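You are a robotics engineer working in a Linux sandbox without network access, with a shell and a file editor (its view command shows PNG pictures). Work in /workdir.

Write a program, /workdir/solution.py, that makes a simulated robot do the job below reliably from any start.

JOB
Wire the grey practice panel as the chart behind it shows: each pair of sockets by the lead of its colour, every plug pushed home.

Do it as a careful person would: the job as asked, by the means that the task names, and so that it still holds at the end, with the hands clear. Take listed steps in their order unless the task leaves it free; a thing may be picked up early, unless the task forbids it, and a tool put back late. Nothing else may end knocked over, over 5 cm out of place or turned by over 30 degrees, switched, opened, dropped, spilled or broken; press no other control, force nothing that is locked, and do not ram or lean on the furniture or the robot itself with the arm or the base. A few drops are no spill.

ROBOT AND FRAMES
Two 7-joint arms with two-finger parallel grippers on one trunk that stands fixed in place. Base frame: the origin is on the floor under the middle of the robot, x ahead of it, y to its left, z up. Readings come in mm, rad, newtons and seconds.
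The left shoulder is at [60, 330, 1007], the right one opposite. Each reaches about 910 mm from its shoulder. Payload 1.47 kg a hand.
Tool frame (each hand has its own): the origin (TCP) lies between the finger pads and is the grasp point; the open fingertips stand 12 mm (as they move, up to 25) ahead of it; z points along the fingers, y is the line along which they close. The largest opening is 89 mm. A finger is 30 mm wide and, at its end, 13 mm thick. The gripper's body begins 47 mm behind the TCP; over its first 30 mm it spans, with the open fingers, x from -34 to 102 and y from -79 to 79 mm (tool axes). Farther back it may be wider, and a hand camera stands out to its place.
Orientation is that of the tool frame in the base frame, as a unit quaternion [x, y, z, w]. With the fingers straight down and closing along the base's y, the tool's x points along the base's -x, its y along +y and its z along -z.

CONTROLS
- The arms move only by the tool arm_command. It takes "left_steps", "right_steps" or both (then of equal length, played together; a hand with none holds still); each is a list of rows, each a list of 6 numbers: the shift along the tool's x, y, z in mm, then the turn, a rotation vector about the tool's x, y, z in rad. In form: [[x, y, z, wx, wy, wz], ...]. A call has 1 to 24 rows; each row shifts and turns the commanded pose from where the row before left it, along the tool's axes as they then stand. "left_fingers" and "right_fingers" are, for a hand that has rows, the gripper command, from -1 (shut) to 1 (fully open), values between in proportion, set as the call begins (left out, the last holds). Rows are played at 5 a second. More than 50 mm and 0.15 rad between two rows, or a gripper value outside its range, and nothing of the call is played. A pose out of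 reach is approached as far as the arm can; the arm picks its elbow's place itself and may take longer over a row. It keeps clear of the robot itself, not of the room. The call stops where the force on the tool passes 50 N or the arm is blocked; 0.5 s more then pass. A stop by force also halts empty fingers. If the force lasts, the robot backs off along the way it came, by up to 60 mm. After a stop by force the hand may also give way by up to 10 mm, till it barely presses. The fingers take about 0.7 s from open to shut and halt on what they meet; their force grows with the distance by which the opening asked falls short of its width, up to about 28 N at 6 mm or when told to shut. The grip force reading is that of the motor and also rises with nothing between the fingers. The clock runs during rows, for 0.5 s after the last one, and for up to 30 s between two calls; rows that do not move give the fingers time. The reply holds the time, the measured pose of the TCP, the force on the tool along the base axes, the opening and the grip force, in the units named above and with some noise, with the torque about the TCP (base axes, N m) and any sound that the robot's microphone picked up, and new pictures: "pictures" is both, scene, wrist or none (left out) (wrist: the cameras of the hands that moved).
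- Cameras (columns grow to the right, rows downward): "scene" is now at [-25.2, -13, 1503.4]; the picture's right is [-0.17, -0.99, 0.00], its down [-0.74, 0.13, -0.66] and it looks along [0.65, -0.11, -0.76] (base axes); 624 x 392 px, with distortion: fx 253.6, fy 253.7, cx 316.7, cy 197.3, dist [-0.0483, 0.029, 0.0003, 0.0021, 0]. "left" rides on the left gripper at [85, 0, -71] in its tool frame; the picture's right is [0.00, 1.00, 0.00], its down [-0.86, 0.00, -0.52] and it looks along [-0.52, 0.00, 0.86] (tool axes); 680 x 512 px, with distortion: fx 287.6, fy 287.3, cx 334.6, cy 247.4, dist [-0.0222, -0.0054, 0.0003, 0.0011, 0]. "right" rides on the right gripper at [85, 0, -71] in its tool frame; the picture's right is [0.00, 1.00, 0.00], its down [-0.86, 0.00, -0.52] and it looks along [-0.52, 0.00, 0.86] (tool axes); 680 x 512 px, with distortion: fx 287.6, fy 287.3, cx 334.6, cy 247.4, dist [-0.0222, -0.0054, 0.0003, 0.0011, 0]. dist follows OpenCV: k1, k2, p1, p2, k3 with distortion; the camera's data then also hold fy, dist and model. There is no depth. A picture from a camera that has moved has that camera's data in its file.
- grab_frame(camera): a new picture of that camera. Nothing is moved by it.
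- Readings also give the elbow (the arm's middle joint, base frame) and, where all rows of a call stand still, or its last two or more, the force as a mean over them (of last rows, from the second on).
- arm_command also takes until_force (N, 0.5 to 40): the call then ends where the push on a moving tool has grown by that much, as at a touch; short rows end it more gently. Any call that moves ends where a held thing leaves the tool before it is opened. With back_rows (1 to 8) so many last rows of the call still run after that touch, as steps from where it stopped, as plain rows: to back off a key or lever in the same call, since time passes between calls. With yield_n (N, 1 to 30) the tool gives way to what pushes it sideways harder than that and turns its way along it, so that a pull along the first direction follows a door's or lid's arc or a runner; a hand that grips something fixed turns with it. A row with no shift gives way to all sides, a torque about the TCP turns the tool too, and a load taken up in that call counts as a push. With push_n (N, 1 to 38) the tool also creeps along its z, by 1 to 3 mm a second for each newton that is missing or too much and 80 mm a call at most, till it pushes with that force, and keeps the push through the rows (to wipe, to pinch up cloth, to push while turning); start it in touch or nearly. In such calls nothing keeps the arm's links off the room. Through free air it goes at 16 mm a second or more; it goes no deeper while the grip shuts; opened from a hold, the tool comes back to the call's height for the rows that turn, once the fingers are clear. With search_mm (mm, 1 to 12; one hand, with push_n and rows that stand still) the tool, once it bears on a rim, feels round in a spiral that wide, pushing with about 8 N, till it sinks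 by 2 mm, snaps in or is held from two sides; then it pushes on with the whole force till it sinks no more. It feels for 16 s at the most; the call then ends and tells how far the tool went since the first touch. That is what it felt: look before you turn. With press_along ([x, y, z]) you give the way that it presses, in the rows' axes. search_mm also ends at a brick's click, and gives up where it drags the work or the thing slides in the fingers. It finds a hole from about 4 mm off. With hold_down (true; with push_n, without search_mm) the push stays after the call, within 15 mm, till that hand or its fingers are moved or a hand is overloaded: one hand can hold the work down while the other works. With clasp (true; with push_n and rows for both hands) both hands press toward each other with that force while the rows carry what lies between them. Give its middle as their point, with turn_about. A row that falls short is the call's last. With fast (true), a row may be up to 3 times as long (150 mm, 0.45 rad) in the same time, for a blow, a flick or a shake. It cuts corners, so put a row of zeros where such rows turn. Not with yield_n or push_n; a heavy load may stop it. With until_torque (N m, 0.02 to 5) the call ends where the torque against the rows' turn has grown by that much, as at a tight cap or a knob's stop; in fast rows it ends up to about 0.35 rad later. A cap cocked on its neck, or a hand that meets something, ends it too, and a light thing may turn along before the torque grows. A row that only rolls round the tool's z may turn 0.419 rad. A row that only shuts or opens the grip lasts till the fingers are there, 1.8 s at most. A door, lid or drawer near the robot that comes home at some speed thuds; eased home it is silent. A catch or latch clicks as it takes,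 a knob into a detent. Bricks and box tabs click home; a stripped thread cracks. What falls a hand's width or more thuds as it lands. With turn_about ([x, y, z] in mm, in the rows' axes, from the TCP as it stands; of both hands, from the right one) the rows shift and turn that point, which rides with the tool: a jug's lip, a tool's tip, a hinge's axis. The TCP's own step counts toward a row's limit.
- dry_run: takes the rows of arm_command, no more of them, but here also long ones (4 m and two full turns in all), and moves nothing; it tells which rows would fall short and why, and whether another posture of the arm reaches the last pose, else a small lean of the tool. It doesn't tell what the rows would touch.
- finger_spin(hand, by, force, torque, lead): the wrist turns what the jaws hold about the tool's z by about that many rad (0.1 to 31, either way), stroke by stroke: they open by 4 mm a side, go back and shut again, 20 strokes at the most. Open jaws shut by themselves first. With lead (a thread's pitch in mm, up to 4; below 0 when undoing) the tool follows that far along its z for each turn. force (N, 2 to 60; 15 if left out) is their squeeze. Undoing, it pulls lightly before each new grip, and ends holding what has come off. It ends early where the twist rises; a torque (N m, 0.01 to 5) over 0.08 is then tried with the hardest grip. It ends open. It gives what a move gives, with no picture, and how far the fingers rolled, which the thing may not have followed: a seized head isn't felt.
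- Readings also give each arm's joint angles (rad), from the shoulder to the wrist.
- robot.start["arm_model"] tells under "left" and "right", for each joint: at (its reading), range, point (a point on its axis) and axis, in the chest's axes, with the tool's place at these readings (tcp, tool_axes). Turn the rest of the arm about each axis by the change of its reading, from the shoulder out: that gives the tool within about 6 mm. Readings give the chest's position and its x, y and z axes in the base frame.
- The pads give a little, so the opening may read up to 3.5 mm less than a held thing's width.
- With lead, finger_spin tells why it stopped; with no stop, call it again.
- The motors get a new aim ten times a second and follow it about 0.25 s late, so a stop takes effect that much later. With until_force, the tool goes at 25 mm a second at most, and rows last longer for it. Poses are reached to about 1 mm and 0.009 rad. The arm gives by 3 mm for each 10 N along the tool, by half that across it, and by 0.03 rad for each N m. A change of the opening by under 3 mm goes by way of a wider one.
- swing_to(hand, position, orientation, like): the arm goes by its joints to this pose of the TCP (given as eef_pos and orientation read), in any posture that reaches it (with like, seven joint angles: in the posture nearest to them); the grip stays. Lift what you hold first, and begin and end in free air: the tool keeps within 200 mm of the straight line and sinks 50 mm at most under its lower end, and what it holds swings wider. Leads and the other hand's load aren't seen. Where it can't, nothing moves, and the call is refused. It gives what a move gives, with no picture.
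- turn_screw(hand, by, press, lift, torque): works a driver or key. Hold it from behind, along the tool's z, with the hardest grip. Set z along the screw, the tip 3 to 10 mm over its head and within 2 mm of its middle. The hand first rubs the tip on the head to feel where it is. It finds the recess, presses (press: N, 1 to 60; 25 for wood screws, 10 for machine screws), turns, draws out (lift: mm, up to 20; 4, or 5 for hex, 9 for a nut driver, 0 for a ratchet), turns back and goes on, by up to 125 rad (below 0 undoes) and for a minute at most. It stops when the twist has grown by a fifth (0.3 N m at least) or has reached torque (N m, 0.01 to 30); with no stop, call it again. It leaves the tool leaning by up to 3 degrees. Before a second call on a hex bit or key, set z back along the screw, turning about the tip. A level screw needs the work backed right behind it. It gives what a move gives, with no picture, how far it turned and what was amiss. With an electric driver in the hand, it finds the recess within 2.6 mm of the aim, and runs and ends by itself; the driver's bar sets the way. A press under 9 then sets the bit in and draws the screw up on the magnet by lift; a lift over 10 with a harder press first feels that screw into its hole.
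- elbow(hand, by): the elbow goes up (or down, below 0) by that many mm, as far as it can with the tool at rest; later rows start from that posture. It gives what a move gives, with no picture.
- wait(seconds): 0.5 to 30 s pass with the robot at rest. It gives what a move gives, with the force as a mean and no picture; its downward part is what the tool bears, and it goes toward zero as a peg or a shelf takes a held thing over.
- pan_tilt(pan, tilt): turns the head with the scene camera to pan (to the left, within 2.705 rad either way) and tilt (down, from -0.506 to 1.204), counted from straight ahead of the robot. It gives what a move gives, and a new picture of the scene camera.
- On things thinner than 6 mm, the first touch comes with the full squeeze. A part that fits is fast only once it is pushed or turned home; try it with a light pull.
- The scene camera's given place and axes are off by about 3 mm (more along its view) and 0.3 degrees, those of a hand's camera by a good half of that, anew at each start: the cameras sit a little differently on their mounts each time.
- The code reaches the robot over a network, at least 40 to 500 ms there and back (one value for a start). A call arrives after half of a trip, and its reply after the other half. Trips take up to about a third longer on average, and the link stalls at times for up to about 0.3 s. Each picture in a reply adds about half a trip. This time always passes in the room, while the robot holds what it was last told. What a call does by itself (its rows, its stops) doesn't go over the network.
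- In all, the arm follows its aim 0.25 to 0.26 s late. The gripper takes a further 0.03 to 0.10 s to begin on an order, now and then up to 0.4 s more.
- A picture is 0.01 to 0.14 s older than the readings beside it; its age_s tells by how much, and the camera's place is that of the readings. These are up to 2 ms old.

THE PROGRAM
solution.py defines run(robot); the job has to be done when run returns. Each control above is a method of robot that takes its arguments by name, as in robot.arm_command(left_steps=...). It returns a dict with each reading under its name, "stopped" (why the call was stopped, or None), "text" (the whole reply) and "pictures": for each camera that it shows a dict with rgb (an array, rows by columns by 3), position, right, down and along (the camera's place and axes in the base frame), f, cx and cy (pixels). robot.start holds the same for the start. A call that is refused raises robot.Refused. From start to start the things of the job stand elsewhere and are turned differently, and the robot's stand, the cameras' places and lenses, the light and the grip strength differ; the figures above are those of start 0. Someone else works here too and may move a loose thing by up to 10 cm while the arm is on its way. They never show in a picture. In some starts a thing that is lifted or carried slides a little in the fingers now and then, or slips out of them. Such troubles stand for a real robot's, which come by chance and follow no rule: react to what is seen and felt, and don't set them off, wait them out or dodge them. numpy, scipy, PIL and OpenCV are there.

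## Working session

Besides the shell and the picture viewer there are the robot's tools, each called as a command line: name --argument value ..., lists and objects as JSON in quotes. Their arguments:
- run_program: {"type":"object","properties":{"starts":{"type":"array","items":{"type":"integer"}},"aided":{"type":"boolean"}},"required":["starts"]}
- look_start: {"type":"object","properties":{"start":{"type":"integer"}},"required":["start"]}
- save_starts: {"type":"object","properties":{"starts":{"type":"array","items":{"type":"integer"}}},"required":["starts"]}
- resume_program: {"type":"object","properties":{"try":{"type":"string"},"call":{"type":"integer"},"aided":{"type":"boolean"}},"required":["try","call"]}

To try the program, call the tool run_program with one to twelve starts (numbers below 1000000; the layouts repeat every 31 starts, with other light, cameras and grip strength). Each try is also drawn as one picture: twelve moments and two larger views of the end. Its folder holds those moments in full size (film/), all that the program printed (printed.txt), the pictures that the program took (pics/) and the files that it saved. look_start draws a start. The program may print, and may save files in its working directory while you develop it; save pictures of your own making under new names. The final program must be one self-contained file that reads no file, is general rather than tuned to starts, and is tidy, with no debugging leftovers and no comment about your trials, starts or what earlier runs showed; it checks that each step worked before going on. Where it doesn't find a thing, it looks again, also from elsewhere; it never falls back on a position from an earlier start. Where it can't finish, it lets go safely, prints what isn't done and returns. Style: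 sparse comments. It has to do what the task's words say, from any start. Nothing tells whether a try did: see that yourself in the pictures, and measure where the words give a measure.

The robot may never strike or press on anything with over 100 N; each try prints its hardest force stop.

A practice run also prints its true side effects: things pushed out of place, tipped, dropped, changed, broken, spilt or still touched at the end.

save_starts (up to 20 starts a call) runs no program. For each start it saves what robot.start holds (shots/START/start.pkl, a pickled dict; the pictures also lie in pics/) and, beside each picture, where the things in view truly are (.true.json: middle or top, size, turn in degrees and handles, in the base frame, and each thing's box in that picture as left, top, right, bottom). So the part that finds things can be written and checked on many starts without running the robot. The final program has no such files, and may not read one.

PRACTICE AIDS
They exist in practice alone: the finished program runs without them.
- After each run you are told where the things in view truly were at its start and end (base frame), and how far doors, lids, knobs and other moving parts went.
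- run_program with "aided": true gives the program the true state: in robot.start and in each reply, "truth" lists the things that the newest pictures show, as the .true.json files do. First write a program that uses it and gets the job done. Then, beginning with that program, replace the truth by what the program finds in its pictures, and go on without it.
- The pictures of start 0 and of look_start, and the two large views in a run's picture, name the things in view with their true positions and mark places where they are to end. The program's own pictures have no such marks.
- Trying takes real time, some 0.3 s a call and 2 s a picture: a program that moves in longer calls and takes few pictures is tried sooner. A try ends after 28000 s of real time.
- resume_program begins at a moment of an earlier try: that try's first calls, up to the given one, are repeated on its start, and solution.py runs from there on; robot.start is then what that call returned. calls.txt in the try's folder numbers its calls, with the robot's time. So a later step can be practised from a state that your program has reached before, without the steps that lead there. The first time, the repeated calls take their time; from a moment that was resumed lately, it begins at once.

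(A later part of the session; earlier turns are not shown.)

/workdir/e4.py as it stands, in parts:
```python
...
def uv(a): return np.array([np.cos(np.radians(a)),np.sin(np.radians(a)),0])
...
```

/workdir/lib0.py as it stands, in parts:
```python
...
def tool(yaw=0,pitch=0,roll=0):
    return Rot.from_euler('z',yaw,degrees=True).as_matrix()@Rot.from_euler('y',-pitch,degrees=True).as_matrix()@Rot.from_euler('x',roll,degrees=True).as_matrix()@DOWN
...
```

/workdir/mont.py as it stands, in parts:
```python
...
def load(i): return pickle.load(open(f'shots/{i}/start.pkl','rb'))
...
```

View /workdir/v/a.png

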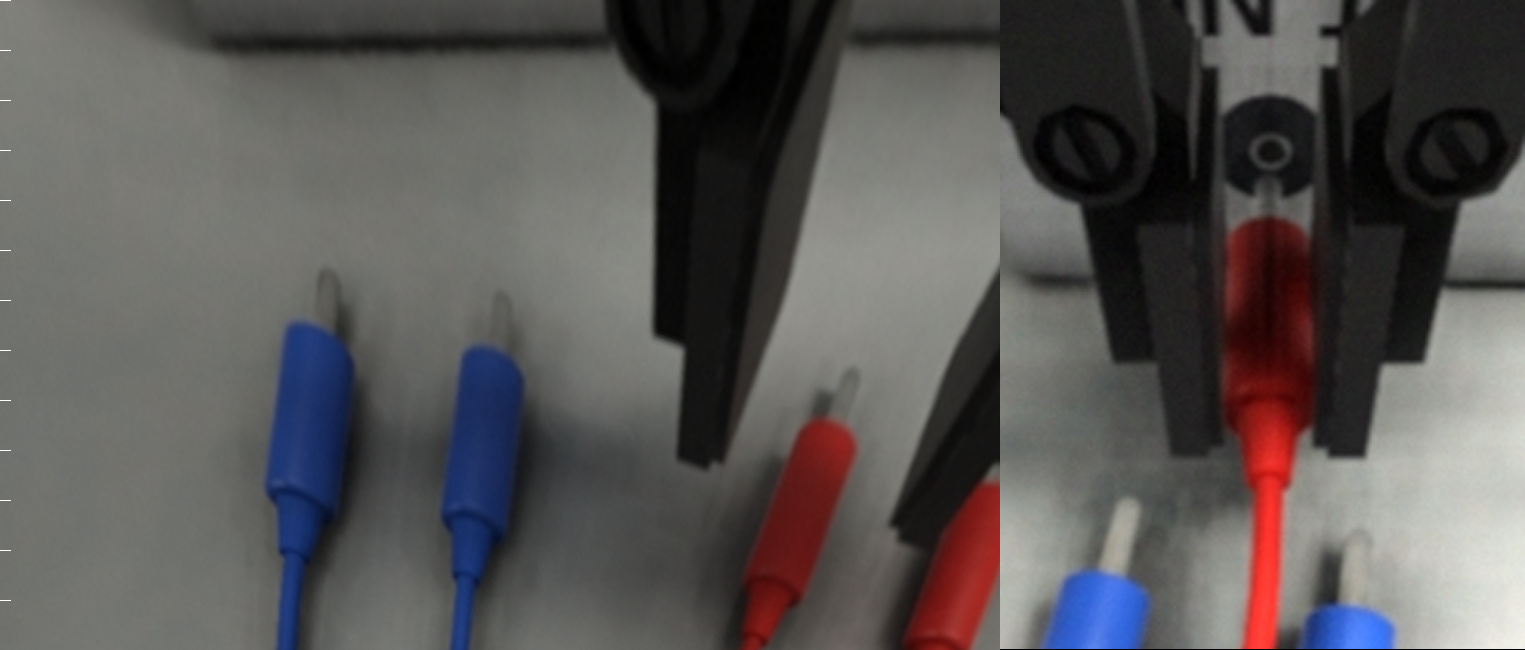

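```bash
cd /workdir; cat > p1_vis.py <<'E'
"""Wires the practice panel as the chart behind it shows."""
import itertools

import cv2
import numpy as np
from scipy.optimize import least_squares
from scipy.spatial import cKDTree
from scipy.spatial.transform import Rotation

# Lengths are in mm and angles in degrees.
HUES = {'red': (-20, 11), 'orange': (11, 40), 'yellow': (40, 80),
        'green': (90, 170), 'blue': (195, 260)}
COLOURS = list(HUES)
UP = np.array([0., 0., 1.])

TABLE = 740.
PITCH = 66.
ROWS = ((0., 30.), (65., 96.))      # each row's set-back and socket height
STEPS = (66., 134.)
HALF_WIDTH, DEPTH = 180., 130.
DISC = 9.5
SOCKETS = [(row, col) for row in (0, 1) for col in range(5)]

BARREL, FRONT, REAR, TAIL, PIN = 6.5, 14., -18., -29., 29.      # along the plug, from its middle
CABLE = 1.75


def unit(v):
    return v / np.maximum(np.linalg.norm(v, axis=-1, keepdims=True), 1e-9)


def direction(heading, tilt=0.):
    a, b = np.broadcast_arrays(np.radians(heading), np.radians(tilt))
    return np.stack([np.cos(a) * np.cos(b), np.sin(a) * np.cos(b), np.sin(b)], -1)


def heading_of(v):
    return np.degrees(np.arctan2(v[..., 1], v[..., 0]))


def wrap(angle):
    return (angle + 180) % 360 - 180


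def grid(*axes):
    return np.stack(np.meshgrid(*axes, indexing='ij'), -1).reshape(-1, len(axes))


def bilinear(image, uv):
    h, w = image.shape
    u, v = np.clip(uv[..., 0], 0, w - 1.001), np.clip(uv[..., 1], 0, h - 1.001)
    i, j = v.astype(int), u.astype(int)
    a, b = v - i, u - j
    return ((image[i, j] * (1 - b) + image[i, j + 1] * b) * (1 - a)
            + (image[i + 1, j] * (1 - b) + image[i + 1, j + 1] * b) * a)


def grown(mask, radius):
    shape = cv2.getStructuringElement(cv2.MORPH_ELLIPSE, (2 * radius + 1,) * 2)
    return cv2.dilate(mask.astype(np.uint8), shape) > 0


def depth_inside(mask):
    return cv2.distanceTransform(mask.astype(np.uint8), cv2.DIST_L2, cv2.DIST_MASK_PRECISE)


class View:
    """A hand camera's picture, with its pixels sorted by lead colour."""

    def __init__(self, picture, tcp, axes, opening):
        self.origin = np.array(picture['position'], float)
        self.axes = np.array([picture['right'], picture['down'], picture['along']], float)
        self.focal = np.array([picture['f'], picture.get('fy', picture['f'])])
        self.middle = np.array([picture['cx'], picture['cy']])
        self.dist = np.array(picture.get('dist', np.zeros(5)), float)
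        self.tcp, self.tool = tcp, axes
        rgb = np.asarray(picture['rgb'], np.float32)
        self.hidden = self.gripper_mask(rgb.shape[:2], opening)
        self.sort_colours(rgb)
        self.fields = {}

    def gripper_mask(self, shape, opening):
        mask = np.zeros(shape, np.uint8)
        for side in (-1, 1):
            for x, y, z in (((-16, 16), (-.5, 8), (-20, 26)), ((-12, 12), (0, 15), (-20, 13)),
                            ((-18, 18), (0, 22), (-30, -4)), ((-18, 18), (5, 34), (-45, -22))):
                corners = grid(x, side * (opening / 2 + np.array(y)), z) @ self.tool.T + self.tcp
                hull = cv2.convexHull(self.project(corners)[0].round().astype(np.int32))
                cv2.fillConvexPoly(mask, hull, 1)
        mask[int(self.middle[1] + .7 * self.focal[1]):] = 1
        mask[[0, -1]] = mask[:, [0, -1]] = 1
        return grown(mask, 2)

    def sort_colours(self, rgb):
        lit = rgb[~self.hidden & (rgb.min(2) > 25) & (rgb.max(2) < 245)]
        rgb = cv2.GaussianBlur(rgb, (0, 0), .6) / np.median(lit / lit[:, 1:2], 0)
        hue, sat, value = cv2.split(cv2.cvtColor(rgb, cv2.COLOR_RGB2HSV))
        hue = np.where(hue > 330, hue - 360, hue)
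        chroma = sat * value
        self.grey = rgb.mean(2)
        self.label = np.full(hue.shape, -1, np.int8)
        for k, (low, high) in enumerate(HUES.values()):
            own = (hue >= low) & (hue < high) & (sat > .22) & (chroma > 9)
            peak = cv2.dilate(np.where(own, sat, 0), np.ones((5, 5), np.uint8))
            own &= (peak > (.33 if COLOURS[k] == 'green' else .45)) & (sat > .55 * peak)
            _, blobs, stats, _ = cv2.connectedComponentsWithStats(own.astype(np.uint8))
            self.label[own & (stats[blobs, cv2.CC_STAT_AREA] >= 12)] = k
        self.coloured = grown(self.label >= 0, 1)

    def project(self, points):
        q = (points - self.origin) @ self.axes.T
        depth = np.maximum(q[..., 2], 1.)
        x, y = np.clip(q[..., 0] / depth, -1.6, 1.6), np.clip(q[..., 1] / depth, -1.6, 1.6)
        k1, k2, p1, p2, k3 = self.dist
        r = x * x + y * y
        k = 1 + r * (k1 + r * (k2 + r * k3))
        bent = np.stack([x * k + 2 * p1 * x * y + p2 * (r + 2 * x * x),
                         y * k + p1 * (r + 2 * y * y) + 2 * p2 * x * y], -1)
        return bent * self.focal + self.middle, depth

    def rays(self, uv):
        lens = np.diag([*self.focal, 1.])
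        lens[:2, 2] = self.middle
        flat = cv2.undistortPoints(np.array(uv, float).reshape(-1, 1, 2), lens, self.dist)
        return unit(np.c_[flat.reshape(-1, 2), np.ones(len(flat))] @ self.axes)

    def pixel(self, uv):
        h, w = self.label.shape
        return (np.clip(uv[..., 1] + .5, 0, h - 1).astype(int),
                np.clip(uv[..., 0] + .5, 0, w - 1).astype(int))

    def field(self, k):
        """Signed distance to a colour's outline (inside positive), and where it cannot be told."""
        if k not in self.fields:
            own = self.label == k
            signed = np.where(own, depth_inside(own) - .5, .5 - depth_inside(~own))
            unsure = self.hidden | grown((self.label >= 0) & ~own, 1)
            self.fields[k] = signed, unsure
        return self.fields[k]
E
cat > dv.py <<'E'
import json,glob,os,pickle,cv2,numpy as np
CAM=np.array([85,0,-71.]); 
CA=np.array([[0,1,0],[-.8566,0,-.516],[-.516,0,.8566]])
def loadpic(f):
    f=f[:-4] if f.endswith('.png') else f
    c=json.load(open(f+'.json')); c['rgb']=cv2.imread(f+'.png')[:,:,::-1].copy(); return c
def mkview(M,f,opening=0):
    c=loadpic(f); A=np.array([c['right'],c['down'],c['along']]); R=A.T@CA
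    v=M.View(c,np.array(c['position'])-R@CAM,R,opening); v.rgb=c['rgb']; return v
PAL=np.array([[255,0,0],[255,128,0],[255,255,0],[0,255,0],[60,60,255]],np.uint8)
def labimg(v):
    o=(v.rgb*0.8).astype(np.uint8); m=v.label>=0; o[m]=PAL[v.label[m]]
    e=cv2.morphologyEx(v.hidden.astype(np.uint8),cv2.MORPH_GRADIENT,np.ones((2,2),np.uint8))>0; o[e]=(0,255,255)
    return o
def sheet(ims,cols,sc,out='v/a.png',flip=True,names=None):
    ims=[cv2.resize(i[::-1,::-1] if flip else i,None,fx=sc,fy=sc,interpolation=cv2.INTER_AREA if sc<1 else cv2.INTER_CUBIC) for i in ims]
    if names:
        for i,n in zip(ims,names): cv2.putText(i,n,(3,14),0,0.5,(255,0,255),1)
    while len(ims)%cols: ims.append(np.zeros_like(ims[0]))
    cv2.imwrite(out,np.vstack([np.hstack(ims[k:k+cols]) for k in range(0,len(ims),cols)])[:,:,::-1])
def survey(s):
    return sorted(glob.glob(f'runs/008_start{s}/pics/*.png'))[3:]
E
cat > t4.py <<'E'
import p1_vis as M, time
from dv import *
t=time.time()
vs=[mkview(M,survey(s)[1]) for s in (0,13,19,27)]+[mkview(M,'runs/009_start11/pics/160_left',26),mkview(M,'runs/009_start11/pics/012_left',12.7)]
print(time.time()-t); print(vs[0].tool, vs[0].tcp)
sheet([labimg(v) for v in vs],2,1)
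E
python3 t4.py
```

```text
0.829643964767456
[[-0.93930816 -0.0036      0.3430215 ]
 [-0.00493422  1.         -0.00285554]
 [-0.34293584 -0.0043     -0.93925656]] [439.4957201   -1.08333464 950.66233064]
```

View /workdir/v/a.png

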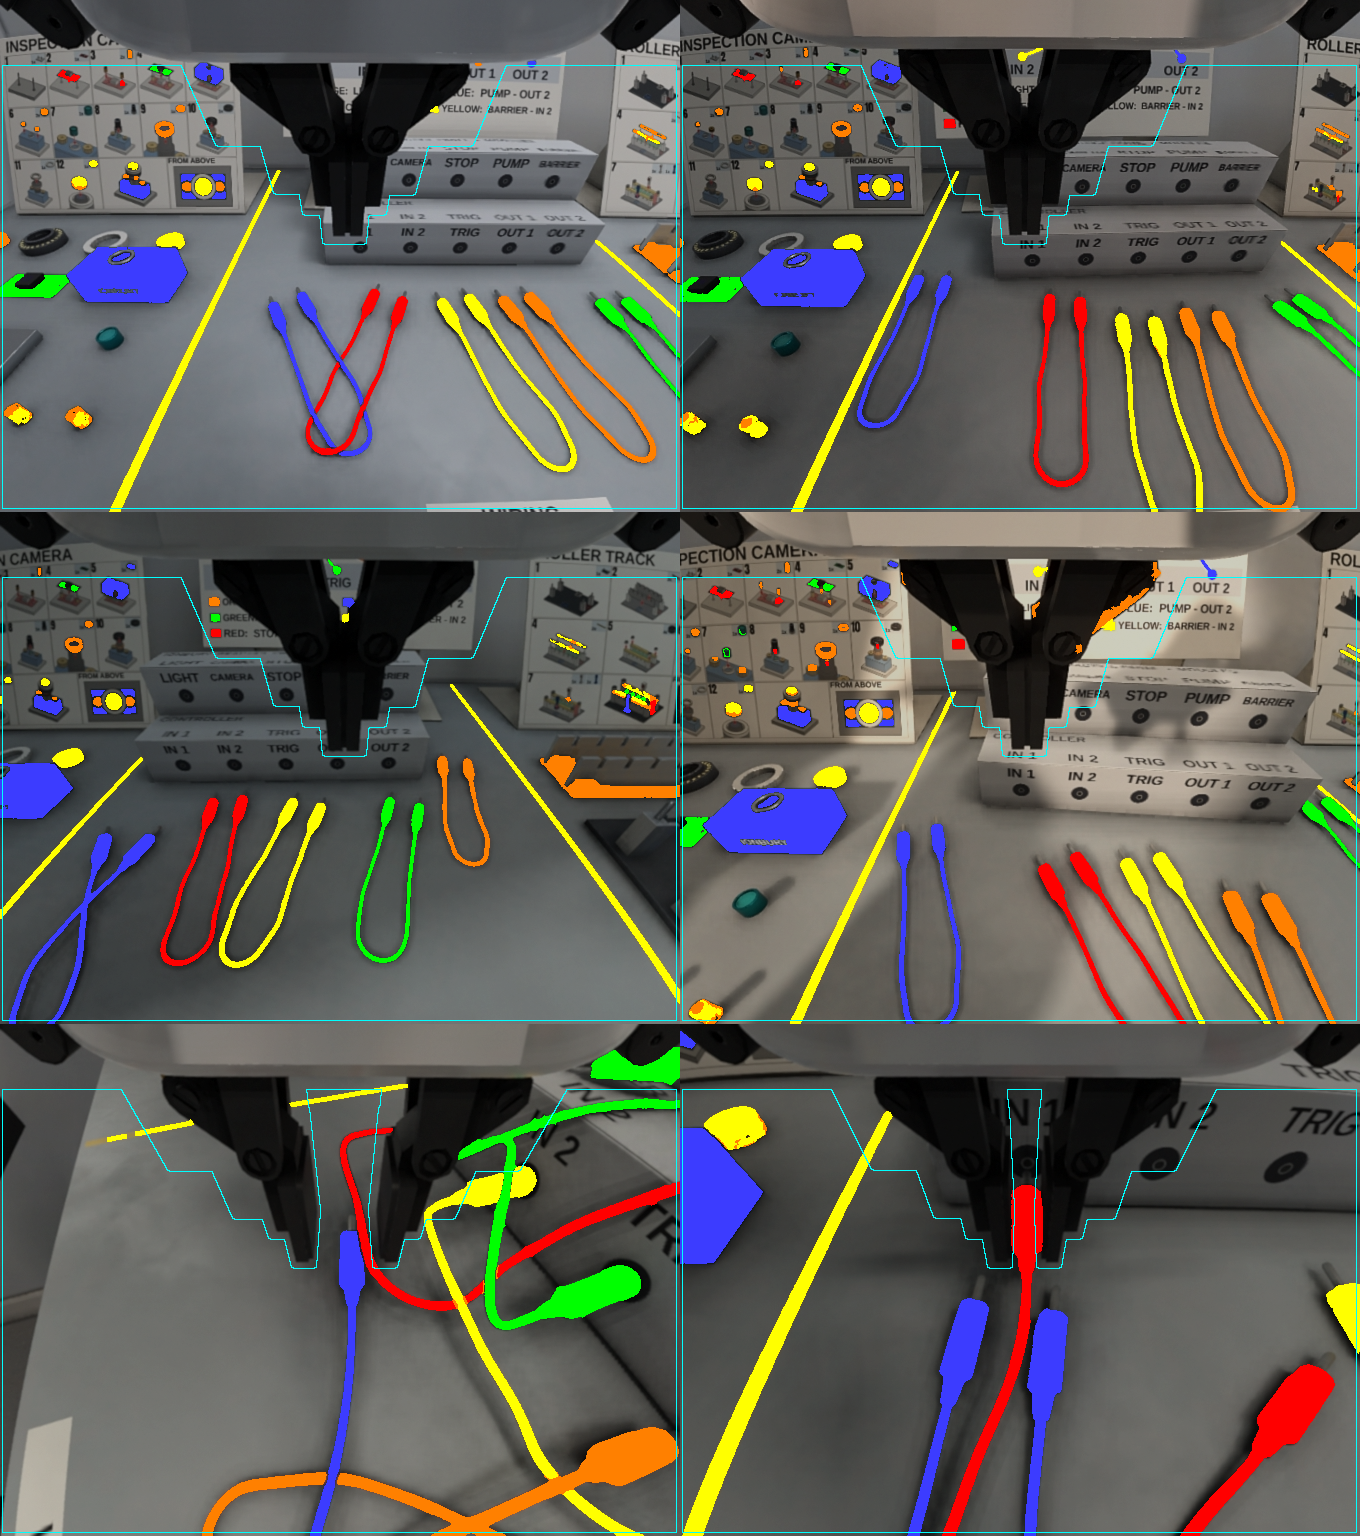

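```bash
cd /workdir; python3 - <<'E'
s=open('p1_vis.py').read()
a=s.index("    def gripper_mask"); b=s.index("    def sort_colours")
s=s[:a]+'''    def gripper_mask(self, shape, opening):
        pad = grid((-15, 15), (0, 7), (-20, 25))
        finger = grid((-7, 7), (2, 14), (-20, 7))
        links = np.r_[grid((-8, 8), (4, 19), (-14, -12)), grid((-8, 8), (0, 32), (-40, -36))]
        mask = np.zeros(shape, np.uint8)
        for part, side in itertools.product((pad, finger, links), (-1, 1)):
            corners = ((part + [0, opening / 2, 0]) * [1, side, 1]) @ self.tool.T + self.tcp
            hull = cv2.convexHull(self.project(corners)[0].round().astype(np.int32))
            cv2.fillConvexPoly(mask, hull, 1)
        mask[int(self.middle[1] + .7 * self.focal[1]):] = 1
        mask[[0, -1]] = mask[:, [0, -1]] = 1
        return grown(mask, 3)

'''+s[b:]
s+='''

class Panel:
    """The panel's pose; its own axes run into the sockets, to the left and up from its front foot."""

    def __init__(self, x, y, z, heading):
        self.origin = np.array([x, y, z], float)
        self.heading = heading
        self.axes = np.array([direction(heading), direction(heading + 90), UP])

    def world(self, points):
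        return np.asarray(points, float) @ self.axes + self.origin

    def local(self, points):
        return (points - self.origin) @ self.axes.T

    def socket(self, socket):
        row, col = socket
        return self.world([ROWS[row][0], PITCH * (2 - col), ROWS[row][1]])

    def floor(self, points, margin=0.):
        """Height of the table or the panel under the points."""
        q = self.local(points)
        over = (np.abs(q[..., 1]) < HALF_WIDTH + margin) & (q[..., 0] < DEPTH + margin)
        height = np.where(q[..., 0] > ROWS[1][0] - margin, STEPS[1],
                          np.where(q[..., 0] > -margin, STEPS[0], 0))
        return TABLE + height * over


def disc_contrast(view, centres, heading):
    """How much each place looks like a dark socket on a light face."""
    angle = np.radians(np.arange(0, 360, 30))[:, None]
    ring = np.cos(angle) * direction(heading + 90) + np.sin(angle) * UP
    shades, known = [], True
    for radius in (DISC - 2.2, DISC + 3):
        pixel = view.pixel(view.project(centres[:, None] + radius * ring)[0])
        shades.append(view.grey[pixel])
        known = known & ~view.hidden[pixel] & ~view.coloured[pixel]
    contrast = (shades[1] - shades[0]) / (shades[1] + shades[0] + 8)
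    return np.where(known, np.clip(contrast, -.3, .3) - .12, 0).sum(1) / (12 * .18)


def search_panel(views, xs, ys, headings):
    """The best of all poses on a grid, by the sockets that they would explain."""
    step = xs[1] - xs[0]
    pad = int(2.4 * PITCH / step)
    wide_x = xs[0] + step * np.arange(-pad // 2, len(xs) + pad)
    wide_y = ys[0] + step * np.arange(-pad, len(ys) + pad)
    maps = []
    for _, height in ROWS:
        centres = grid(wide_x, wide_y, [TABLE + height])
        score = sum(np.maximum(disc_contrast(view, centres, np.mean(headings)), 0) for view in views)
        maps.append(score.reshape(len(wide_x), len(wide_y)) / len(views))
    best = (0, None)
    for heading in headings:
        total = 0
        for socket in SOCKETS:
            x, y, _ = Panel(xs[0], ys[0], 0, heading).socket(socket)
            i, j = round((x - wide_x[0]) / step), round((y - wide_y[0]) / step)
            total = total + maps[socket[0]][i:i + len(xs), j:j + len(ys)]
        i, j = np.unravel_index(total.argmax(), total.shape)
        if total[i, j] > best[0]:
            best = (total[i, j], Panel(xs[i], ys[j], TABLE, heading))
    return best


def fit_panel(views, panel):
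    """Refines a pose on the sockets' rims. Returns it with the number of rim points that agree."""
    radii = np.linspace(DISC - 2.6, DISC + 3.4, 13)
    angle = np.radians(np.arange(0, 360, 15))[:, None]
    spokes = np.c_[0 * angle, np.cos(angle), np.sin(angle)]
    seats = np.array([Panel(0, 0, 0, 0).socket(socket) for socket in SOCKETS])
    prior = pose = np.r_[panel.origin[:2], TABLE, panel.heading]
    for _ in range(3):
        panel = Panel(*pose)
        eyes, rims, owners = [], [], []
        for view in views:
            uv = view.project(panel.world(seats[:, None, None] + spokes[:, None] * radii[:, None]))[0]
            shade = bilinear(view.grey, uv)
            dark, light = shade[..., :2].min(-1), shade[..., -2:].mean(-1)
            good = ~(view.hidden | view.coloured)[view.pixel(uv)].any(-1) & (light > 1.5 * dark + 4)
            share = np.clip((light[..., None] - shade) / np.maximum(light - dark, 1)[..., None], 0, 1)
            edge = radii[0] - .25 + .5 * share.sum(-1)
            rims.append(panel.world(seats[:, None] + spokes * edge[..., None])[good])
            owners.append(np.nonzero(good)[0])
            eyes.append(np.tile(view.origin, (good.sum(), 1)))
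        eyes, rims, owners = (np.concatenate(part) for part in (eyes, rims, owners))
        if len(rims) < 12:
            return panel, 0

        def misfit(p):
            trial = Panel(*p[:4])
            eye = trial.local(eyes) - seats[owners]
            ray = trial.local(rims) - seats[owners] - eye
            hit = eye - ray * (eye[:, :1] / ray[:, :1])
            return np.r_[np.linalg.norm(hit, axis=1) - p[4],
                         (p[:4] - prior) * [.1, .1, .5, .2], 2 * (p[4] - DISC)]

        fit = least_squares(misfit, np.r_[pose, DISC], loss='soft_l1', f_scale=.4)
        pose = fit.x[:4]
    return Panel(*pose), int((np.abs(fit.fun[:-5]) < 1).sum())
'''
open('p1_vis.py','w').write(s)
E
cat > t5.py <<'E'
import p1_vis as M, time
from dv import *
ims=[]
for s in (0,3,4,6,10,13,14,16,19,20,27,29):
    fs=survey(s); vs=[mkview(M,f) for f in fs]
    t=time.time()
    sc,p=M.search_panel(vs[1:],np.arange(450,720,2.5),np.arange(-300,300,2.5),np.arange(-20,21,1.))
    t1=time.time()-t
    out=f's{s} score {sc:.2f} t {t1:.1f} '
    for sub in (vs[1:3],vs[3:],vs[1:2]):
        q,n=M.fit_panel(sub,p); out+=f'| {np.round(q.world([65,0,0]),1)} {q.heading:.1f} n{n} '
    L=pickle.load(open(f'runs/008_start{s}/log.pkl','rb'))
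    tr=[(t['centre'],t['yaw']) for _,_,r in L for t in r.get('truth') or [] if 'practice panel' in t['name']]
    print(out,tr[:1])
    if s in(0,27): ims.append(labimg(vs[1]))
ims+=[labimg(mkview(M,'runs/009_start11/pics/160_left',26)),labimg(mkview(M,'runs/009_start11/pics/012_left',12.7))]
sheet(ims,2,.7)
E
python3 t5.py
```

```text
s0 score 8.35 t 2.1 | [ 708.4 -153.1  738.3] 0.2 n406 | [ 704.5 -152.8  740.2] 0.4 n236 | [ 708.5 -153.2  738.2] 0.2 n211  []
s3 score 4.80 t 1.9 | [ 654.6 -163.   735.4] -0.7 n427 | [ 652.8 -164.1  742.5] -0.7 n192 | [ 654.7 -163.   735.3] -0.7 n216  [([657.0, -163.0, 807.0], -91.0)]
s4 score 7.96 t 1.7 | [681.8  13.8 740.9] 4.7 n415 | [682.1  16.6 739.4] 5.0 n216 | [682.3  13.8 740.5] 4.7 n199  [([683.0, 15.0, 807.0], -85.0)]
s6 score 8.31 t 1.8 | [630.4  72.5 739.9] 2.8 n456 | [630.5  75.2 740.4] 3.0 n216 | [630.1  72.5 740.1] 2.8 n216  [([629.0, 75.0, 807.0], -87.0)]
s10 score 8.08 t 1.8 | [678.  -10.  738.9] 0.2 n422 | [676.7 -11.  737.1] -0.1 n216 | [678.  -10.1 739. ] 0.2 n206  [([678.0, -10.0, 807.0], -90.0)]
s13 score 7.72 t 1.8 | [ 686.  -137.7  740.5] 2.3 n417 | [ 686.7 -139.3  736.2] 2.3 n240 | [ 686.3 -137.7  740.5] 2.3 n216  [([685.0, -137.0, 807.0], -88.0)]
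s14 score 8.13 t 1.8 | [699.2  33.6 740.5] -0.5 n409 | [700.4  33.3 737.9] -0.6 n190 | [699.4  33.5 740.6] -0.5 n192  []
s16 score 8.24 t 1.8 | [631.9  91.6 740.9] -3.9 n457 | [632.8  92.4 737.8] -4.1 n216 | [632.6  91.7 740.6] -3.9 n217  [([634.0, 92.0, 807.0], -94.0)]
s19 score 8.81 t 1.8 | [696.5  75.8 740.4] 0.9 n442 | [699.5  76.2 738.7] 0.9 n205 | [696.5  75.9 740.1] 0.9 n202  []
s20 score 7.12 t 1.7 | [688.8 -75.9 739.8] -3.3 n410 | [687.5 -74.6 737. ] -3.4 n240 | [688.9 -75.9 740.1] -3.3 n205  []
s27 score 7.07 t 1.7 | [ 636.  -133.6  740.6] -4.9 n426 | [ 638.5 -134.4  736.3] -4.7 n192 | [ 636.2 -133.6  740.6] -4.9 n216  [([637.0, -132.0, 807.0], -95.0)]
s29 score 6.54 t 1.8 | [685.1 -16.3 740.7] 0.8 n417 | [683.3 -15.8 737.2] 0.6 n216 | [685.1 -16.4 741. ] 0.8 n200  [([684.0, -15.0, 807.0], -89.0)]
```

View /workdir/v/a.png

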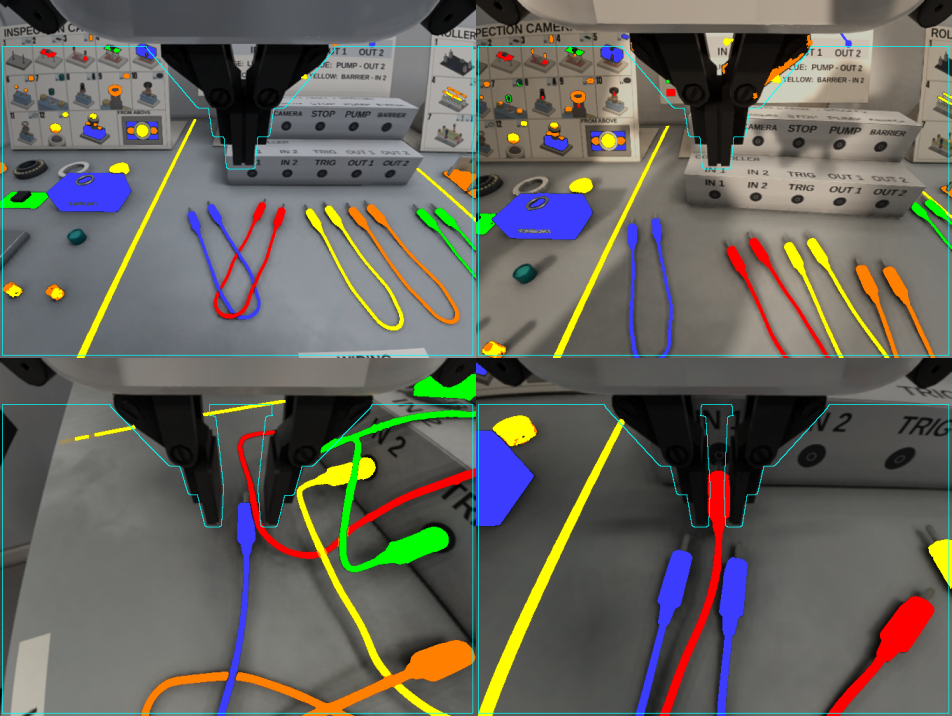

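```bash
cd /workdir; python3 - <<'E'
s=open('p1_vis.py').read()
s=s.replace('''    def __init__(self, picture, tcp, axes, opening):
        self.origin = np.array(picture['position'], float)
        self.axes = np.array([picture['right'], picture['down'], picture['along']], float)
''','''    def __init__(self, picture, tcp, axes, opening, mount=np.zeros(6)):
        self.given = (np.array(picture['position'], float),
                      np.array([picture['right'], picture['down'], picture['along']], float))
''')
s=s.replace('''        self.tcp, self.tool = tcp, axes
''','''        self.tcp, self.tool = tcp, axes
        self.origin, self.axes = self.mounted(mount)
''')
s=s.replace('''    def gripper_mask(''','''    def mounted(self, mount):
        """The camera's place and axes, given its mount's shift and turn in the tool frame."""
        turn = Rotation.from_rotvec(self.tool @ mount[3:], degrees=True).as_matrix()
        return self.given[0] + self.tool @ mount[:3], self.given[1] @ turn.T

    def gripper_mask(''')
a=s.index("def fit_panel")
s=s[:a]+'''def socket_rims(view, panel):
    """Sight lines to the sockets' rims, in camera axes, and the rims' middles in panel axes."""
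    radii = np.linspace(DISC - 2.6, DISC + 3.4, 13)
    angle = np.radians(np.arange(0, 360, 15))[:, None]
    spokes = np.c_[0 * angle, np.cos(angle), np.sin(angle)]
    seats = panel.local(np.array([panel.socket(socket) for socket in SOCKETS]))
    uv = view.project(panel.world(seats[:, None, None] + spokes[:, None] * radii[:, None]))[0]
    shade = bilinear(view.grey, uv)
    dark, light = shade[..., :2].min(-1), shade[..., -2:].mean(-1)
    good = ~(view.hidden | view.coloured)[view.pixel(uv)].any(-1) & (light > 1.5 * dark + 4)
    share = np.clip((light[..., None] - shade) / np.maximum(light - dark, 1)[..., None], 0, 1)
    edge = radii[0] - .25 + .5 * share.sum(-1)
    rims = panel.world(seats[:, None] + spokes * edge[..., None])[good]
    return (rims - view.origin) @ view.axes.T, seats[np.nonzero(good)[0]]


def rim_misfit(origin, axes, panel, lines, seats, radius):
    eye = panel.local(origin) - seats
    ray = lines @ axes @ panel.axes.T
    return np.linalg.norm(eye - ray * (eye[:, :1] / ray[:, :1]), axis=1) - radius


def fit_panel(views, panel, lift=4.):
    """Refines a pose on the sockets' rims; also tells how many rim points agree with it."""
    prior = pose = np.r_[panel.origin[:2], TABLE, panel.heading, DISC]
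    for _ in range(3):
        rims = [socket_rims(view, Panel(*pose[:4])) for view in views]

        def misfit(p):
            return np.concatenate([rim_misfit(view.origin, view.axes, Panel(*p[:4]), *rim, p[4])
                                   for view, rim in zip(views, rims)]
                                  + [(p - prior) * [.1, .1, lift, .2, 2]])

        fit = least_squares(misfit, pose, loss='soft_l1', f_scale=.4)
        pose = fit.x
    return Panel(*pose[:4]), int((np.abs(fit.fun[:-5]) < 1).sum())


def fit_mount(views, panel):
    """How a camera really sits on its hand, from views of the panel at different hand turns."""
    rims = [socket_rims(view, fit_panel([view], panel, lift=.3)[0]) for view in views]

    def misfit(p):
        trial = Panel(*p[:4])
        return np.concatenate([rim_misfit(*view.mounted(p[5:]), trial, *rim, p[4])
                               for view, rim in zip(views, rims)]
                              + [p[5:8] / 1.5, p[8:] / .15, [p[2] - TABLE]])

    start = np.r_[panel.origin, panel.heading, DISC, np.zeros(6)]
    fit = least_squares(misfit, least_squares(misfit, start).x, loss='soft_l1', f_scale=.4)
    return fit.x[5:], Panel(*fit.x[:4]), float(np.median(np.abs(fit.fun)))


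def read_chart(view):
    """Each colour's lower and upper socket, from the chart's two rows of five dots."""
    dots, colours = [], []
    for k in range(len(COLOURS)):
        inside = depth_inside((view.label == k) & ~view.hidden)
        cores = (inside >= 2.2) & (inside > .75 * cv2.dilate(inside, np.ones((9, 9), np.uint8)))
        _, _, stats, middles = cv2.connectedComponentsWithStats(cores.astype(np.uint8))
        small = middles[1:][stats[1:, cv2.CC_STAT_AREA] < 80]
        dots += list(small)
        colours += [k] * len(small)
    if len(dots) < 10:
        return None
    rays, colours = view.rays(dots), np.array(colours)
    flat = rays[:, 1:] / rays[:, :1]
    tree, rows = cKDTree(flat), []
    for a, b in itertools.permutations(range(len(flat)), 2):
        span = flat[a] - flat[b]
        if .25 < span[0] < 1.6 and abs(span[1]) < .15 * span[0]:
            off, row = tree.query(np.linspace(flat[a], flat[b], 5))
            if off.max() < .035 * span[0] and len(set(colours[row])) == 5:
                rows.append((off.max() / span[0], row))
    rows.sort(key=lambda found: found[0])
    for (_, lower), (_, upper) in itertools.permutations(rows, 2):
        rise = flat[upper] - flat[lower]
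        width = flat[lower[0], 0] - flat[lower[4], 0]
        if (rise[:, 1] > .12 * width).all() and (np.abs(rise[:, 0]) < .15 * width).all():
            return {k: ((0, list(colours[lower]).index(k)), (1, list(colours[upper]).index(k)))
                    for k in range(len(COLOURS))}
    return None


def outline_samples():
    """Rows of: place along the plug, across it, round its rim, past its end; distance from its outline."""
    rows = [(s, 0, 0, 0, 3) for s in (8, 0, -8, -14, -22)] + [(-34, 0, 0, 0, CABLE)]
    for side, off in itertools.product((-1, 1), (-1.2, 1.2)):
        rows += [(s, side * (BARREL + off), 0, 0, -off) for s in (12, 5, -2, -9, -16)]
        rows.append((-27, side * (3 + off), 0, 0, -off))
    for across in (-3.5, 0, 3.5):
        rim = np.sqrt(BARREL ** 2 - across ** 2)
        rows += [(FRONT, across, rim, off, -off) for off in (-1.2, 1.2)]
        rows.append((FRONT, across, rim, 6, -3))
    rows += [(REAR, side * 7, -2, -5, -3) for side in (-1, 1)]
    return np.array(rows, float).T


OUTLINE = outline_samples()


def outline_misfit(view, k, centre, axis):
    """Misfit of plugs' outlines to a colour's outline, and which of the samples can be judged."""
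    along, across, rim, past, expected = OUTLINE[..., None]
    centre, axis = centre[..., None, :], axis[..., None, :]
    sight = unit(centre - view.origin)
    side = unit(np.cross(axis, sight))
    ahead = np.cross(sight, side)
    round_rim = np.cross(axis, side)
    round_rim = round_rim * np.sign((round_rim * ahead).sum(-1, keepdims=True))
    uv, depth = view.project(centre + along * axis + across * side + rim * round_rim + past * ahead)
    signed, unsure = view.field(k)
    distance = (bilinear(signed, uv) - .3) * depth / view.focal[0]
    return np.clip(distance, -3, 3) - expected[:, 0], ~unsure[view.pixel(uv)]


def outline_score(views, k, centre, axis):
    """From 1 for a plug that fits every outline down to -1; unseen parts count for little."""
    total = weight = 0
    for view in views:
        misfit, known = outline_misfit(view, k, centre, axis)
        total = total + (known * (1 - 2 * np.minimum(misfit ** 2 / 2.5, 1))).sum(-1)
        weight = weight + (.25 + .75 * known).sum(-1)
    return total / weight


class Plug:
    def __init__(self, colour, centre, axis, score=0.):
        self.colour, self.centre, self.axis, self.score = colour, centre, axis, score
        self.heading = float(heading_of(axis))
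        self.tilt = float(np.degrees(np.arcsin(axis[2])))

    def at(self, along):
        return self.centre + np.multiply.outer(along, self.axis)

    def refitted(self, views, hold=0.):
        """The pose that best fits the views; hold keeps it at its height and tilt."""
        left = direction(self.heading + 90)
        turns = np.array([left, np.cross(self.axis, left)]) / 20

        def pose(p):
            return self.centre + p[:3], unit(self.axis + p[3:] @ turns)

        def misfit(p):
            parts = [np.multiply(*outline_misfit(view, self.colour, *pose(p))) for view in views]
            return np.concatenate(parts + [.05 * p, hold * p[[2, 4]]])

        def slopes(p):
            here = misfit(p)
            return np.array([(misfit(p + .2 * e) - here) / .2 for e in np.eye(5)]).T

        fit = least_squares(misfit, np.zeros(5), slopes, loss='cauchy', f_scale=.8,
                            xtol=5e-3, ftol=1e-3, max_nfev=20)
        centre, axis = pose(fit.x)
        return Plug(self.colour, centre, axis, float(outline_score(views, self.colour, centre, axis)))


def behind_panel(view, panel, points):
    steps = np.array([12, 25, 45, 70, 100])[:, None, None]
    on_the_way = points + steps * unit(view.origin - points)
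    return (on_the_way[..., 2] < panel.floor(on_the_way, -3)).any(0)


def find_leads(views, panel):
    """For each colour, the points in space that the views agree on."""
    points = panel.world(grid(np.arange(-276, 150, 3.), np.arange(-400, 400, 3.), np.arange(2, 128, 3.)))
    points = points[points[:, 2] > panel.floor(points)]
    seen = []
    for view in views:
        bits = sum(grown(view.label == k, 1).astype(np.uint8) << k for k in range(len(COLOURS)))
        found = np.where(view.hidden, 128, bits)[view.pixel(view.project(points)[0])]
        beside = np.nonzero((found == 0) & (panel.local(points)[:, 0] > 0) & (points[:, 2] < TABLE + 25))[0]
        found[beside] = 128 * behind_panel(view, panel, points[beside])
        keep = found > 0
        points, seen = points[keep], [earlier[keep] for earlier in seen + [found]]
    return [points[sum((found >> k) & 1 for found in seen) >= 2] for k in range(len(COLOURS))]


def find_plugs(views, panel, k, points):
    """The two best plugs of a colour, tried wherever its points lie in a thick part of every view."""
    widths = []
    for view in views:
        uv, depth = view.project(points)
        signed, unsure = view.field(k)
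        width = np.minimum(signed[view.pixel(uv)] * depth / view.focal[0], 20)
        widths.append(np.where(unsure[view.pixel(uv)], 0, BARREL - np.abs(width - BARREL)))
    widths = np.sort(widths, 0)
    rank = np.where(widths[-2] > 3.2, np.maximum(widths, 0).sum(0), 0)
    turns = grid(np.arange(0, 360, 12.), [-70, -45, -25, -10, 0, 10, 25, 45, 70], np.arange(-12, 9, 4.))
    axes = direction(turns[:, 0], turns[:, 1])
    found = []
    for _ in range(8):
        if not rank.any():
            break
        seed = points[rank.argmax()]
        rank[np.linalg.norm(points - seed, axis=1) < 13] = 0
        clear = [view for view in views if not behind_panel(view, panel, seed[None])[0]]
        if len(clear) < 2:
            continue
        centres = seed - turns[:, 2:] * axes
        best = outline_score(clear, k, centres, axes).argmax()
        plug = Plug(k, centres[best], axes[best]).refitted(clear)
        if plug.score > .3 and plug.centre[2] > TABLE + 3.5:
            found.append(plug)
            for along in np.arange(REAR, FRONT, 4):
                rank[(np.linalg.norm(points - plug.at(along), axis=1) < 10) & (plug.score > .6)] = 0
    plugs = []
    for plug in sorted(found, key=lambda plug: -plug.score):
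        spine = plug.at(np.linspace(REAR, FRONT, 9))
        if all(np.linalg.norm(spine - other.centre, axis=1).min() > 9 for other in plugs):
            plugs.append(plug)
    return plugs[:2]
'''
open('p1_vis.py','w').write(s)
E
cat > t6.py <<'E'
import p1_vis as M, time
from dv import *
np.set_printoptions(suppress=True,precision=1)
for s in (0,3,4,6,10,13,14,16,19,20,27,29):
    fs=survey(s); vs=[mkview(M,f) for f in fs]
    ch=M.read_chart(vs[0]); 
    sc,p=M.search_panel(vs[1:],np.arange(450,720,2.5),np.arange(-300,300,2.5),np.arange(-8,9,1.))
    m,q,res=M.fit_mount(vs[:3],p)
    for v in vs[:3]: v.origin,v.axes=v.mounted(m)
    m2,q2,res2=M.fit_mount(vs[3:],q)
    p,n=M.fit_panel(vs[1:3],q)
    t=time.time(); cl=M.find_leads(vs[1:],p); t1=time.time()-t
    L=pickle.load(open(f'runs/008_start{s}/log.pkl','rb'))
    tr=[t for _,_,r in L for t in r.get('truth') or []]
    t=time.time(); pl=[M.find_plugs(vs[1:],p,k,cl[k]) for k in range(5)]; t2=time.time()-t
    print(s,''.join(f'{a[1]}{b[1]} ' for a,b in ch.values()) if ch else None,m[:3],np.round(m[3:]*100),'%.2f'%res,q.world([65,0,0]),[len(c) for c in cl],'%.1f %.1f'%(t1,t2))
    o=''
    for k in range(5):
        T=[t for t in tr if t['name']==M.COLOURS[k]+' plug']
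        for g in pl[k]:
            t=min(T,key=lambda t:np.linalg.norm(g.centre-t['centre'])) if T else None
            o+=f" {M.COLOURS[k][0]}{g.score:.2f}/{np.linalg.norm(g.centre-t['centre']):.0f}/{M.wrap(g.heading-t['yaw']-90):.0f}/{g.tilt:.0f}" if t else ' ?'
    print('   ',o)
E
python3 t6.py
```

```text
0 02 30 14 21 43  [ 2.4 -0.1 -3.8] [-1. -0. -2.] 0.08 [ 705.  -153.1  741. ] [1014, 6177, 4576, 1800, 16438] 0.7 4.0
     r0.69/1/0/-2 r0.64/1/-1/-2 o0.88/2/-2/-2 o0.88/2/-2/-2 y0.88/2/-2/-1 y0.86/1/-1/-1 g0.63/2/-8/-7 g0.58/2/-8/-8 b0.76/2/-1/-2 b0.73/2/-1/-3
3 02 30 14 21 43  [-1.8  0.  -3.7] [  0. -10.  -7.] 0.08 [ 655.5 -162.6  740. ] [746, 2375, 3563, 495, 14169] 0.6 4.9
     r0.54/6/-0/-1 r0.51/6/-1/-1 o0.84/3/-2/-3 o0.84/3/-1/-1 y0.61/4/-0/1 y0.54/7/-1/-1 g0.75/4/-7/-10 g0.69/3/2/4 b0.66/5/1/-3
4 02 30 14 21 43  [-0.7  0.   0.7] [19. -1.  7.] 0.07 [683.2  12.6 740.2] [671, 9431, 3319, 815, 13776] 0.6 4.2
     r0.45/2/-1/2 r0.43/2/-0/-0 o0.61/3/0/-0 o0.61/2/0/-0 y0.66/2/-0/1 y0.54/2/1/-0 g0.45/3/-0/-3 g0.42/3/-1/-1 b0.37/3/0/-1
6 02 30 14 21 43  [ 0.3  0.  -1.2] [-12.   3. -10.] 0.08 [629.1  73.4 741.1] [1213, 8377, 3912, 927, 2100] 0.7 4.0
     r0.79/1/1/-1 r0.77/1/1/-2 o0.83/1/0/-0 o0.75/1/0/-0 y0.86/1/-0/-1 y0.86/1/1/-0 g0.72/1/-1/-3 g0.67/2/-1/-3 b0.76/1/2/-4 b0.76/1/1/-2
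10 02 30 14 21 43  [ 0.2  0.  -2. ] [-10.   0.  -6.] 0.09 [677.1  -9.2 740.8] [774, 8446, 4846, 1256, 25094] 0.7 4.2
     r0.68/2/-0/-0 r0.68/3/-1/0 o0.73/2/0/-0 o0.73/2/0/0 y0.72/2/-1/1 y0.70/2/-1/1 g0.61/2/-3/-6 g0.52/2/-2/-2
13 02 30 14 21 43  [-0.8 -0.  -0.9] [ 6. 20.  8.] 0.11 [ 685.7 -138.4  740.6] [837, 5405, 4218, 2216, 20414] 0.7 4.2
     r0.72/1/-0/1 r0.70/1/-1/0 o0.62/2/1/0 o0.49/1/0/5 y0.69/2/0/1 y0.60/2/-0/1 g0.81/2/-3/-3 g0.80/2/-5/-5 b0.65/5/0/-1
14 02 30 14 21 43  [ 0.9 -0.  -1.2] [-3.  4.  4.] 0.10 [697.9  33.5 741.1] [1169, 13811, 5318, 1023, 7680] 0.5 3.8
     r0.81/4/1/-2 r0.80/3/1/-3 o0.90/1/-0/-1 o0.87/1/0/0 y0.90/2/1/-0 y0.89/2/-0/-1 g0.63/1/-2/-2 g0.59/1/-2/-3 b0.66/5/6/-6 b0.44/10/28/-24
16 02 30 14 21 43  [ 1.4 -0.1  1. ] [13. -6. 19.] 0.09 [632.2  90.3 739.4] [1127, 7592, 3752, 1066, 2841] 0.6 3.8
     r0.80/4/0/-1 r0.80/3/0/0 y0.81/3/0/1 b0.46/336/-143/24
19 02 30 14 21 43  [-1.7  0.   0.9] [14. -7. -7.] 0.08 [698.8  75.6 739.9] [1057, 8645, 5232, 729, 19221] 0.5 3.8
     r0.81/3/0/-1 r0.75/3/1/-1 o0.76/3/-1/-1 y0.86/3/0/-0 y0.82/3/0/0 g0.56/2/-0/-3 g0.52/3/0/-2 b0.79/3/-179/-3 b0.78/3/-179/-1
20 02 30 14 21 43  [ 0.9  0.  -2.1] [-12.   4.   7.] 0.10 [687.2 -75.5 741.3] [768, 7827, 4533, 1686, 23315] 0.7 4.6
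     r0.59/2/0/0 r0.58/2/-0/1 o0.48/1/-1/-0 o0.40/4/1/2 y0.47/3/-1/1 y0.40/3/-0/1 g0.71/2/-7/-8 g0.68/2/-5/-7 b0.49/1/-0/-2 b0.45/3/1/-3
27 02 30 14 21 43  [-2.6 -0.  -0.2] [-1.  6.  2.] 0.11 [ 638.2 -133.5  741.4] [697, 2173, 4791, 1737, 20166] 0.6 4.8
     r0.56/2/-0/3 r0.48/2/0/3 o0.85/2/-1/-1 o0.85/2/-1/-0 y0.48/2/-0/4 g0.49/4/-2/-0 g0.43/4/-9/-7 b0.69/2/-0/-0 b0.60/1/-1/0
29 02 30 14 21 43  [ 0.6  0.1 -0.5] [-17.   2.  -2.] 0.10 [684.2 -15.2 741.1] [630, 6516, 4414, 2011, 30579] 0.6 4.6
     r0.64/1/-1/1 r0.56/1/-0/2 o0.52/1/0/3 o0.44/2/0/2 y0.63/1/180/2 y0.47/1/180/4 g0.55/1/-7/-8 g0.35/2/-7/-10 b0.65/1/1/-0 b0.62/1/1/-0
```

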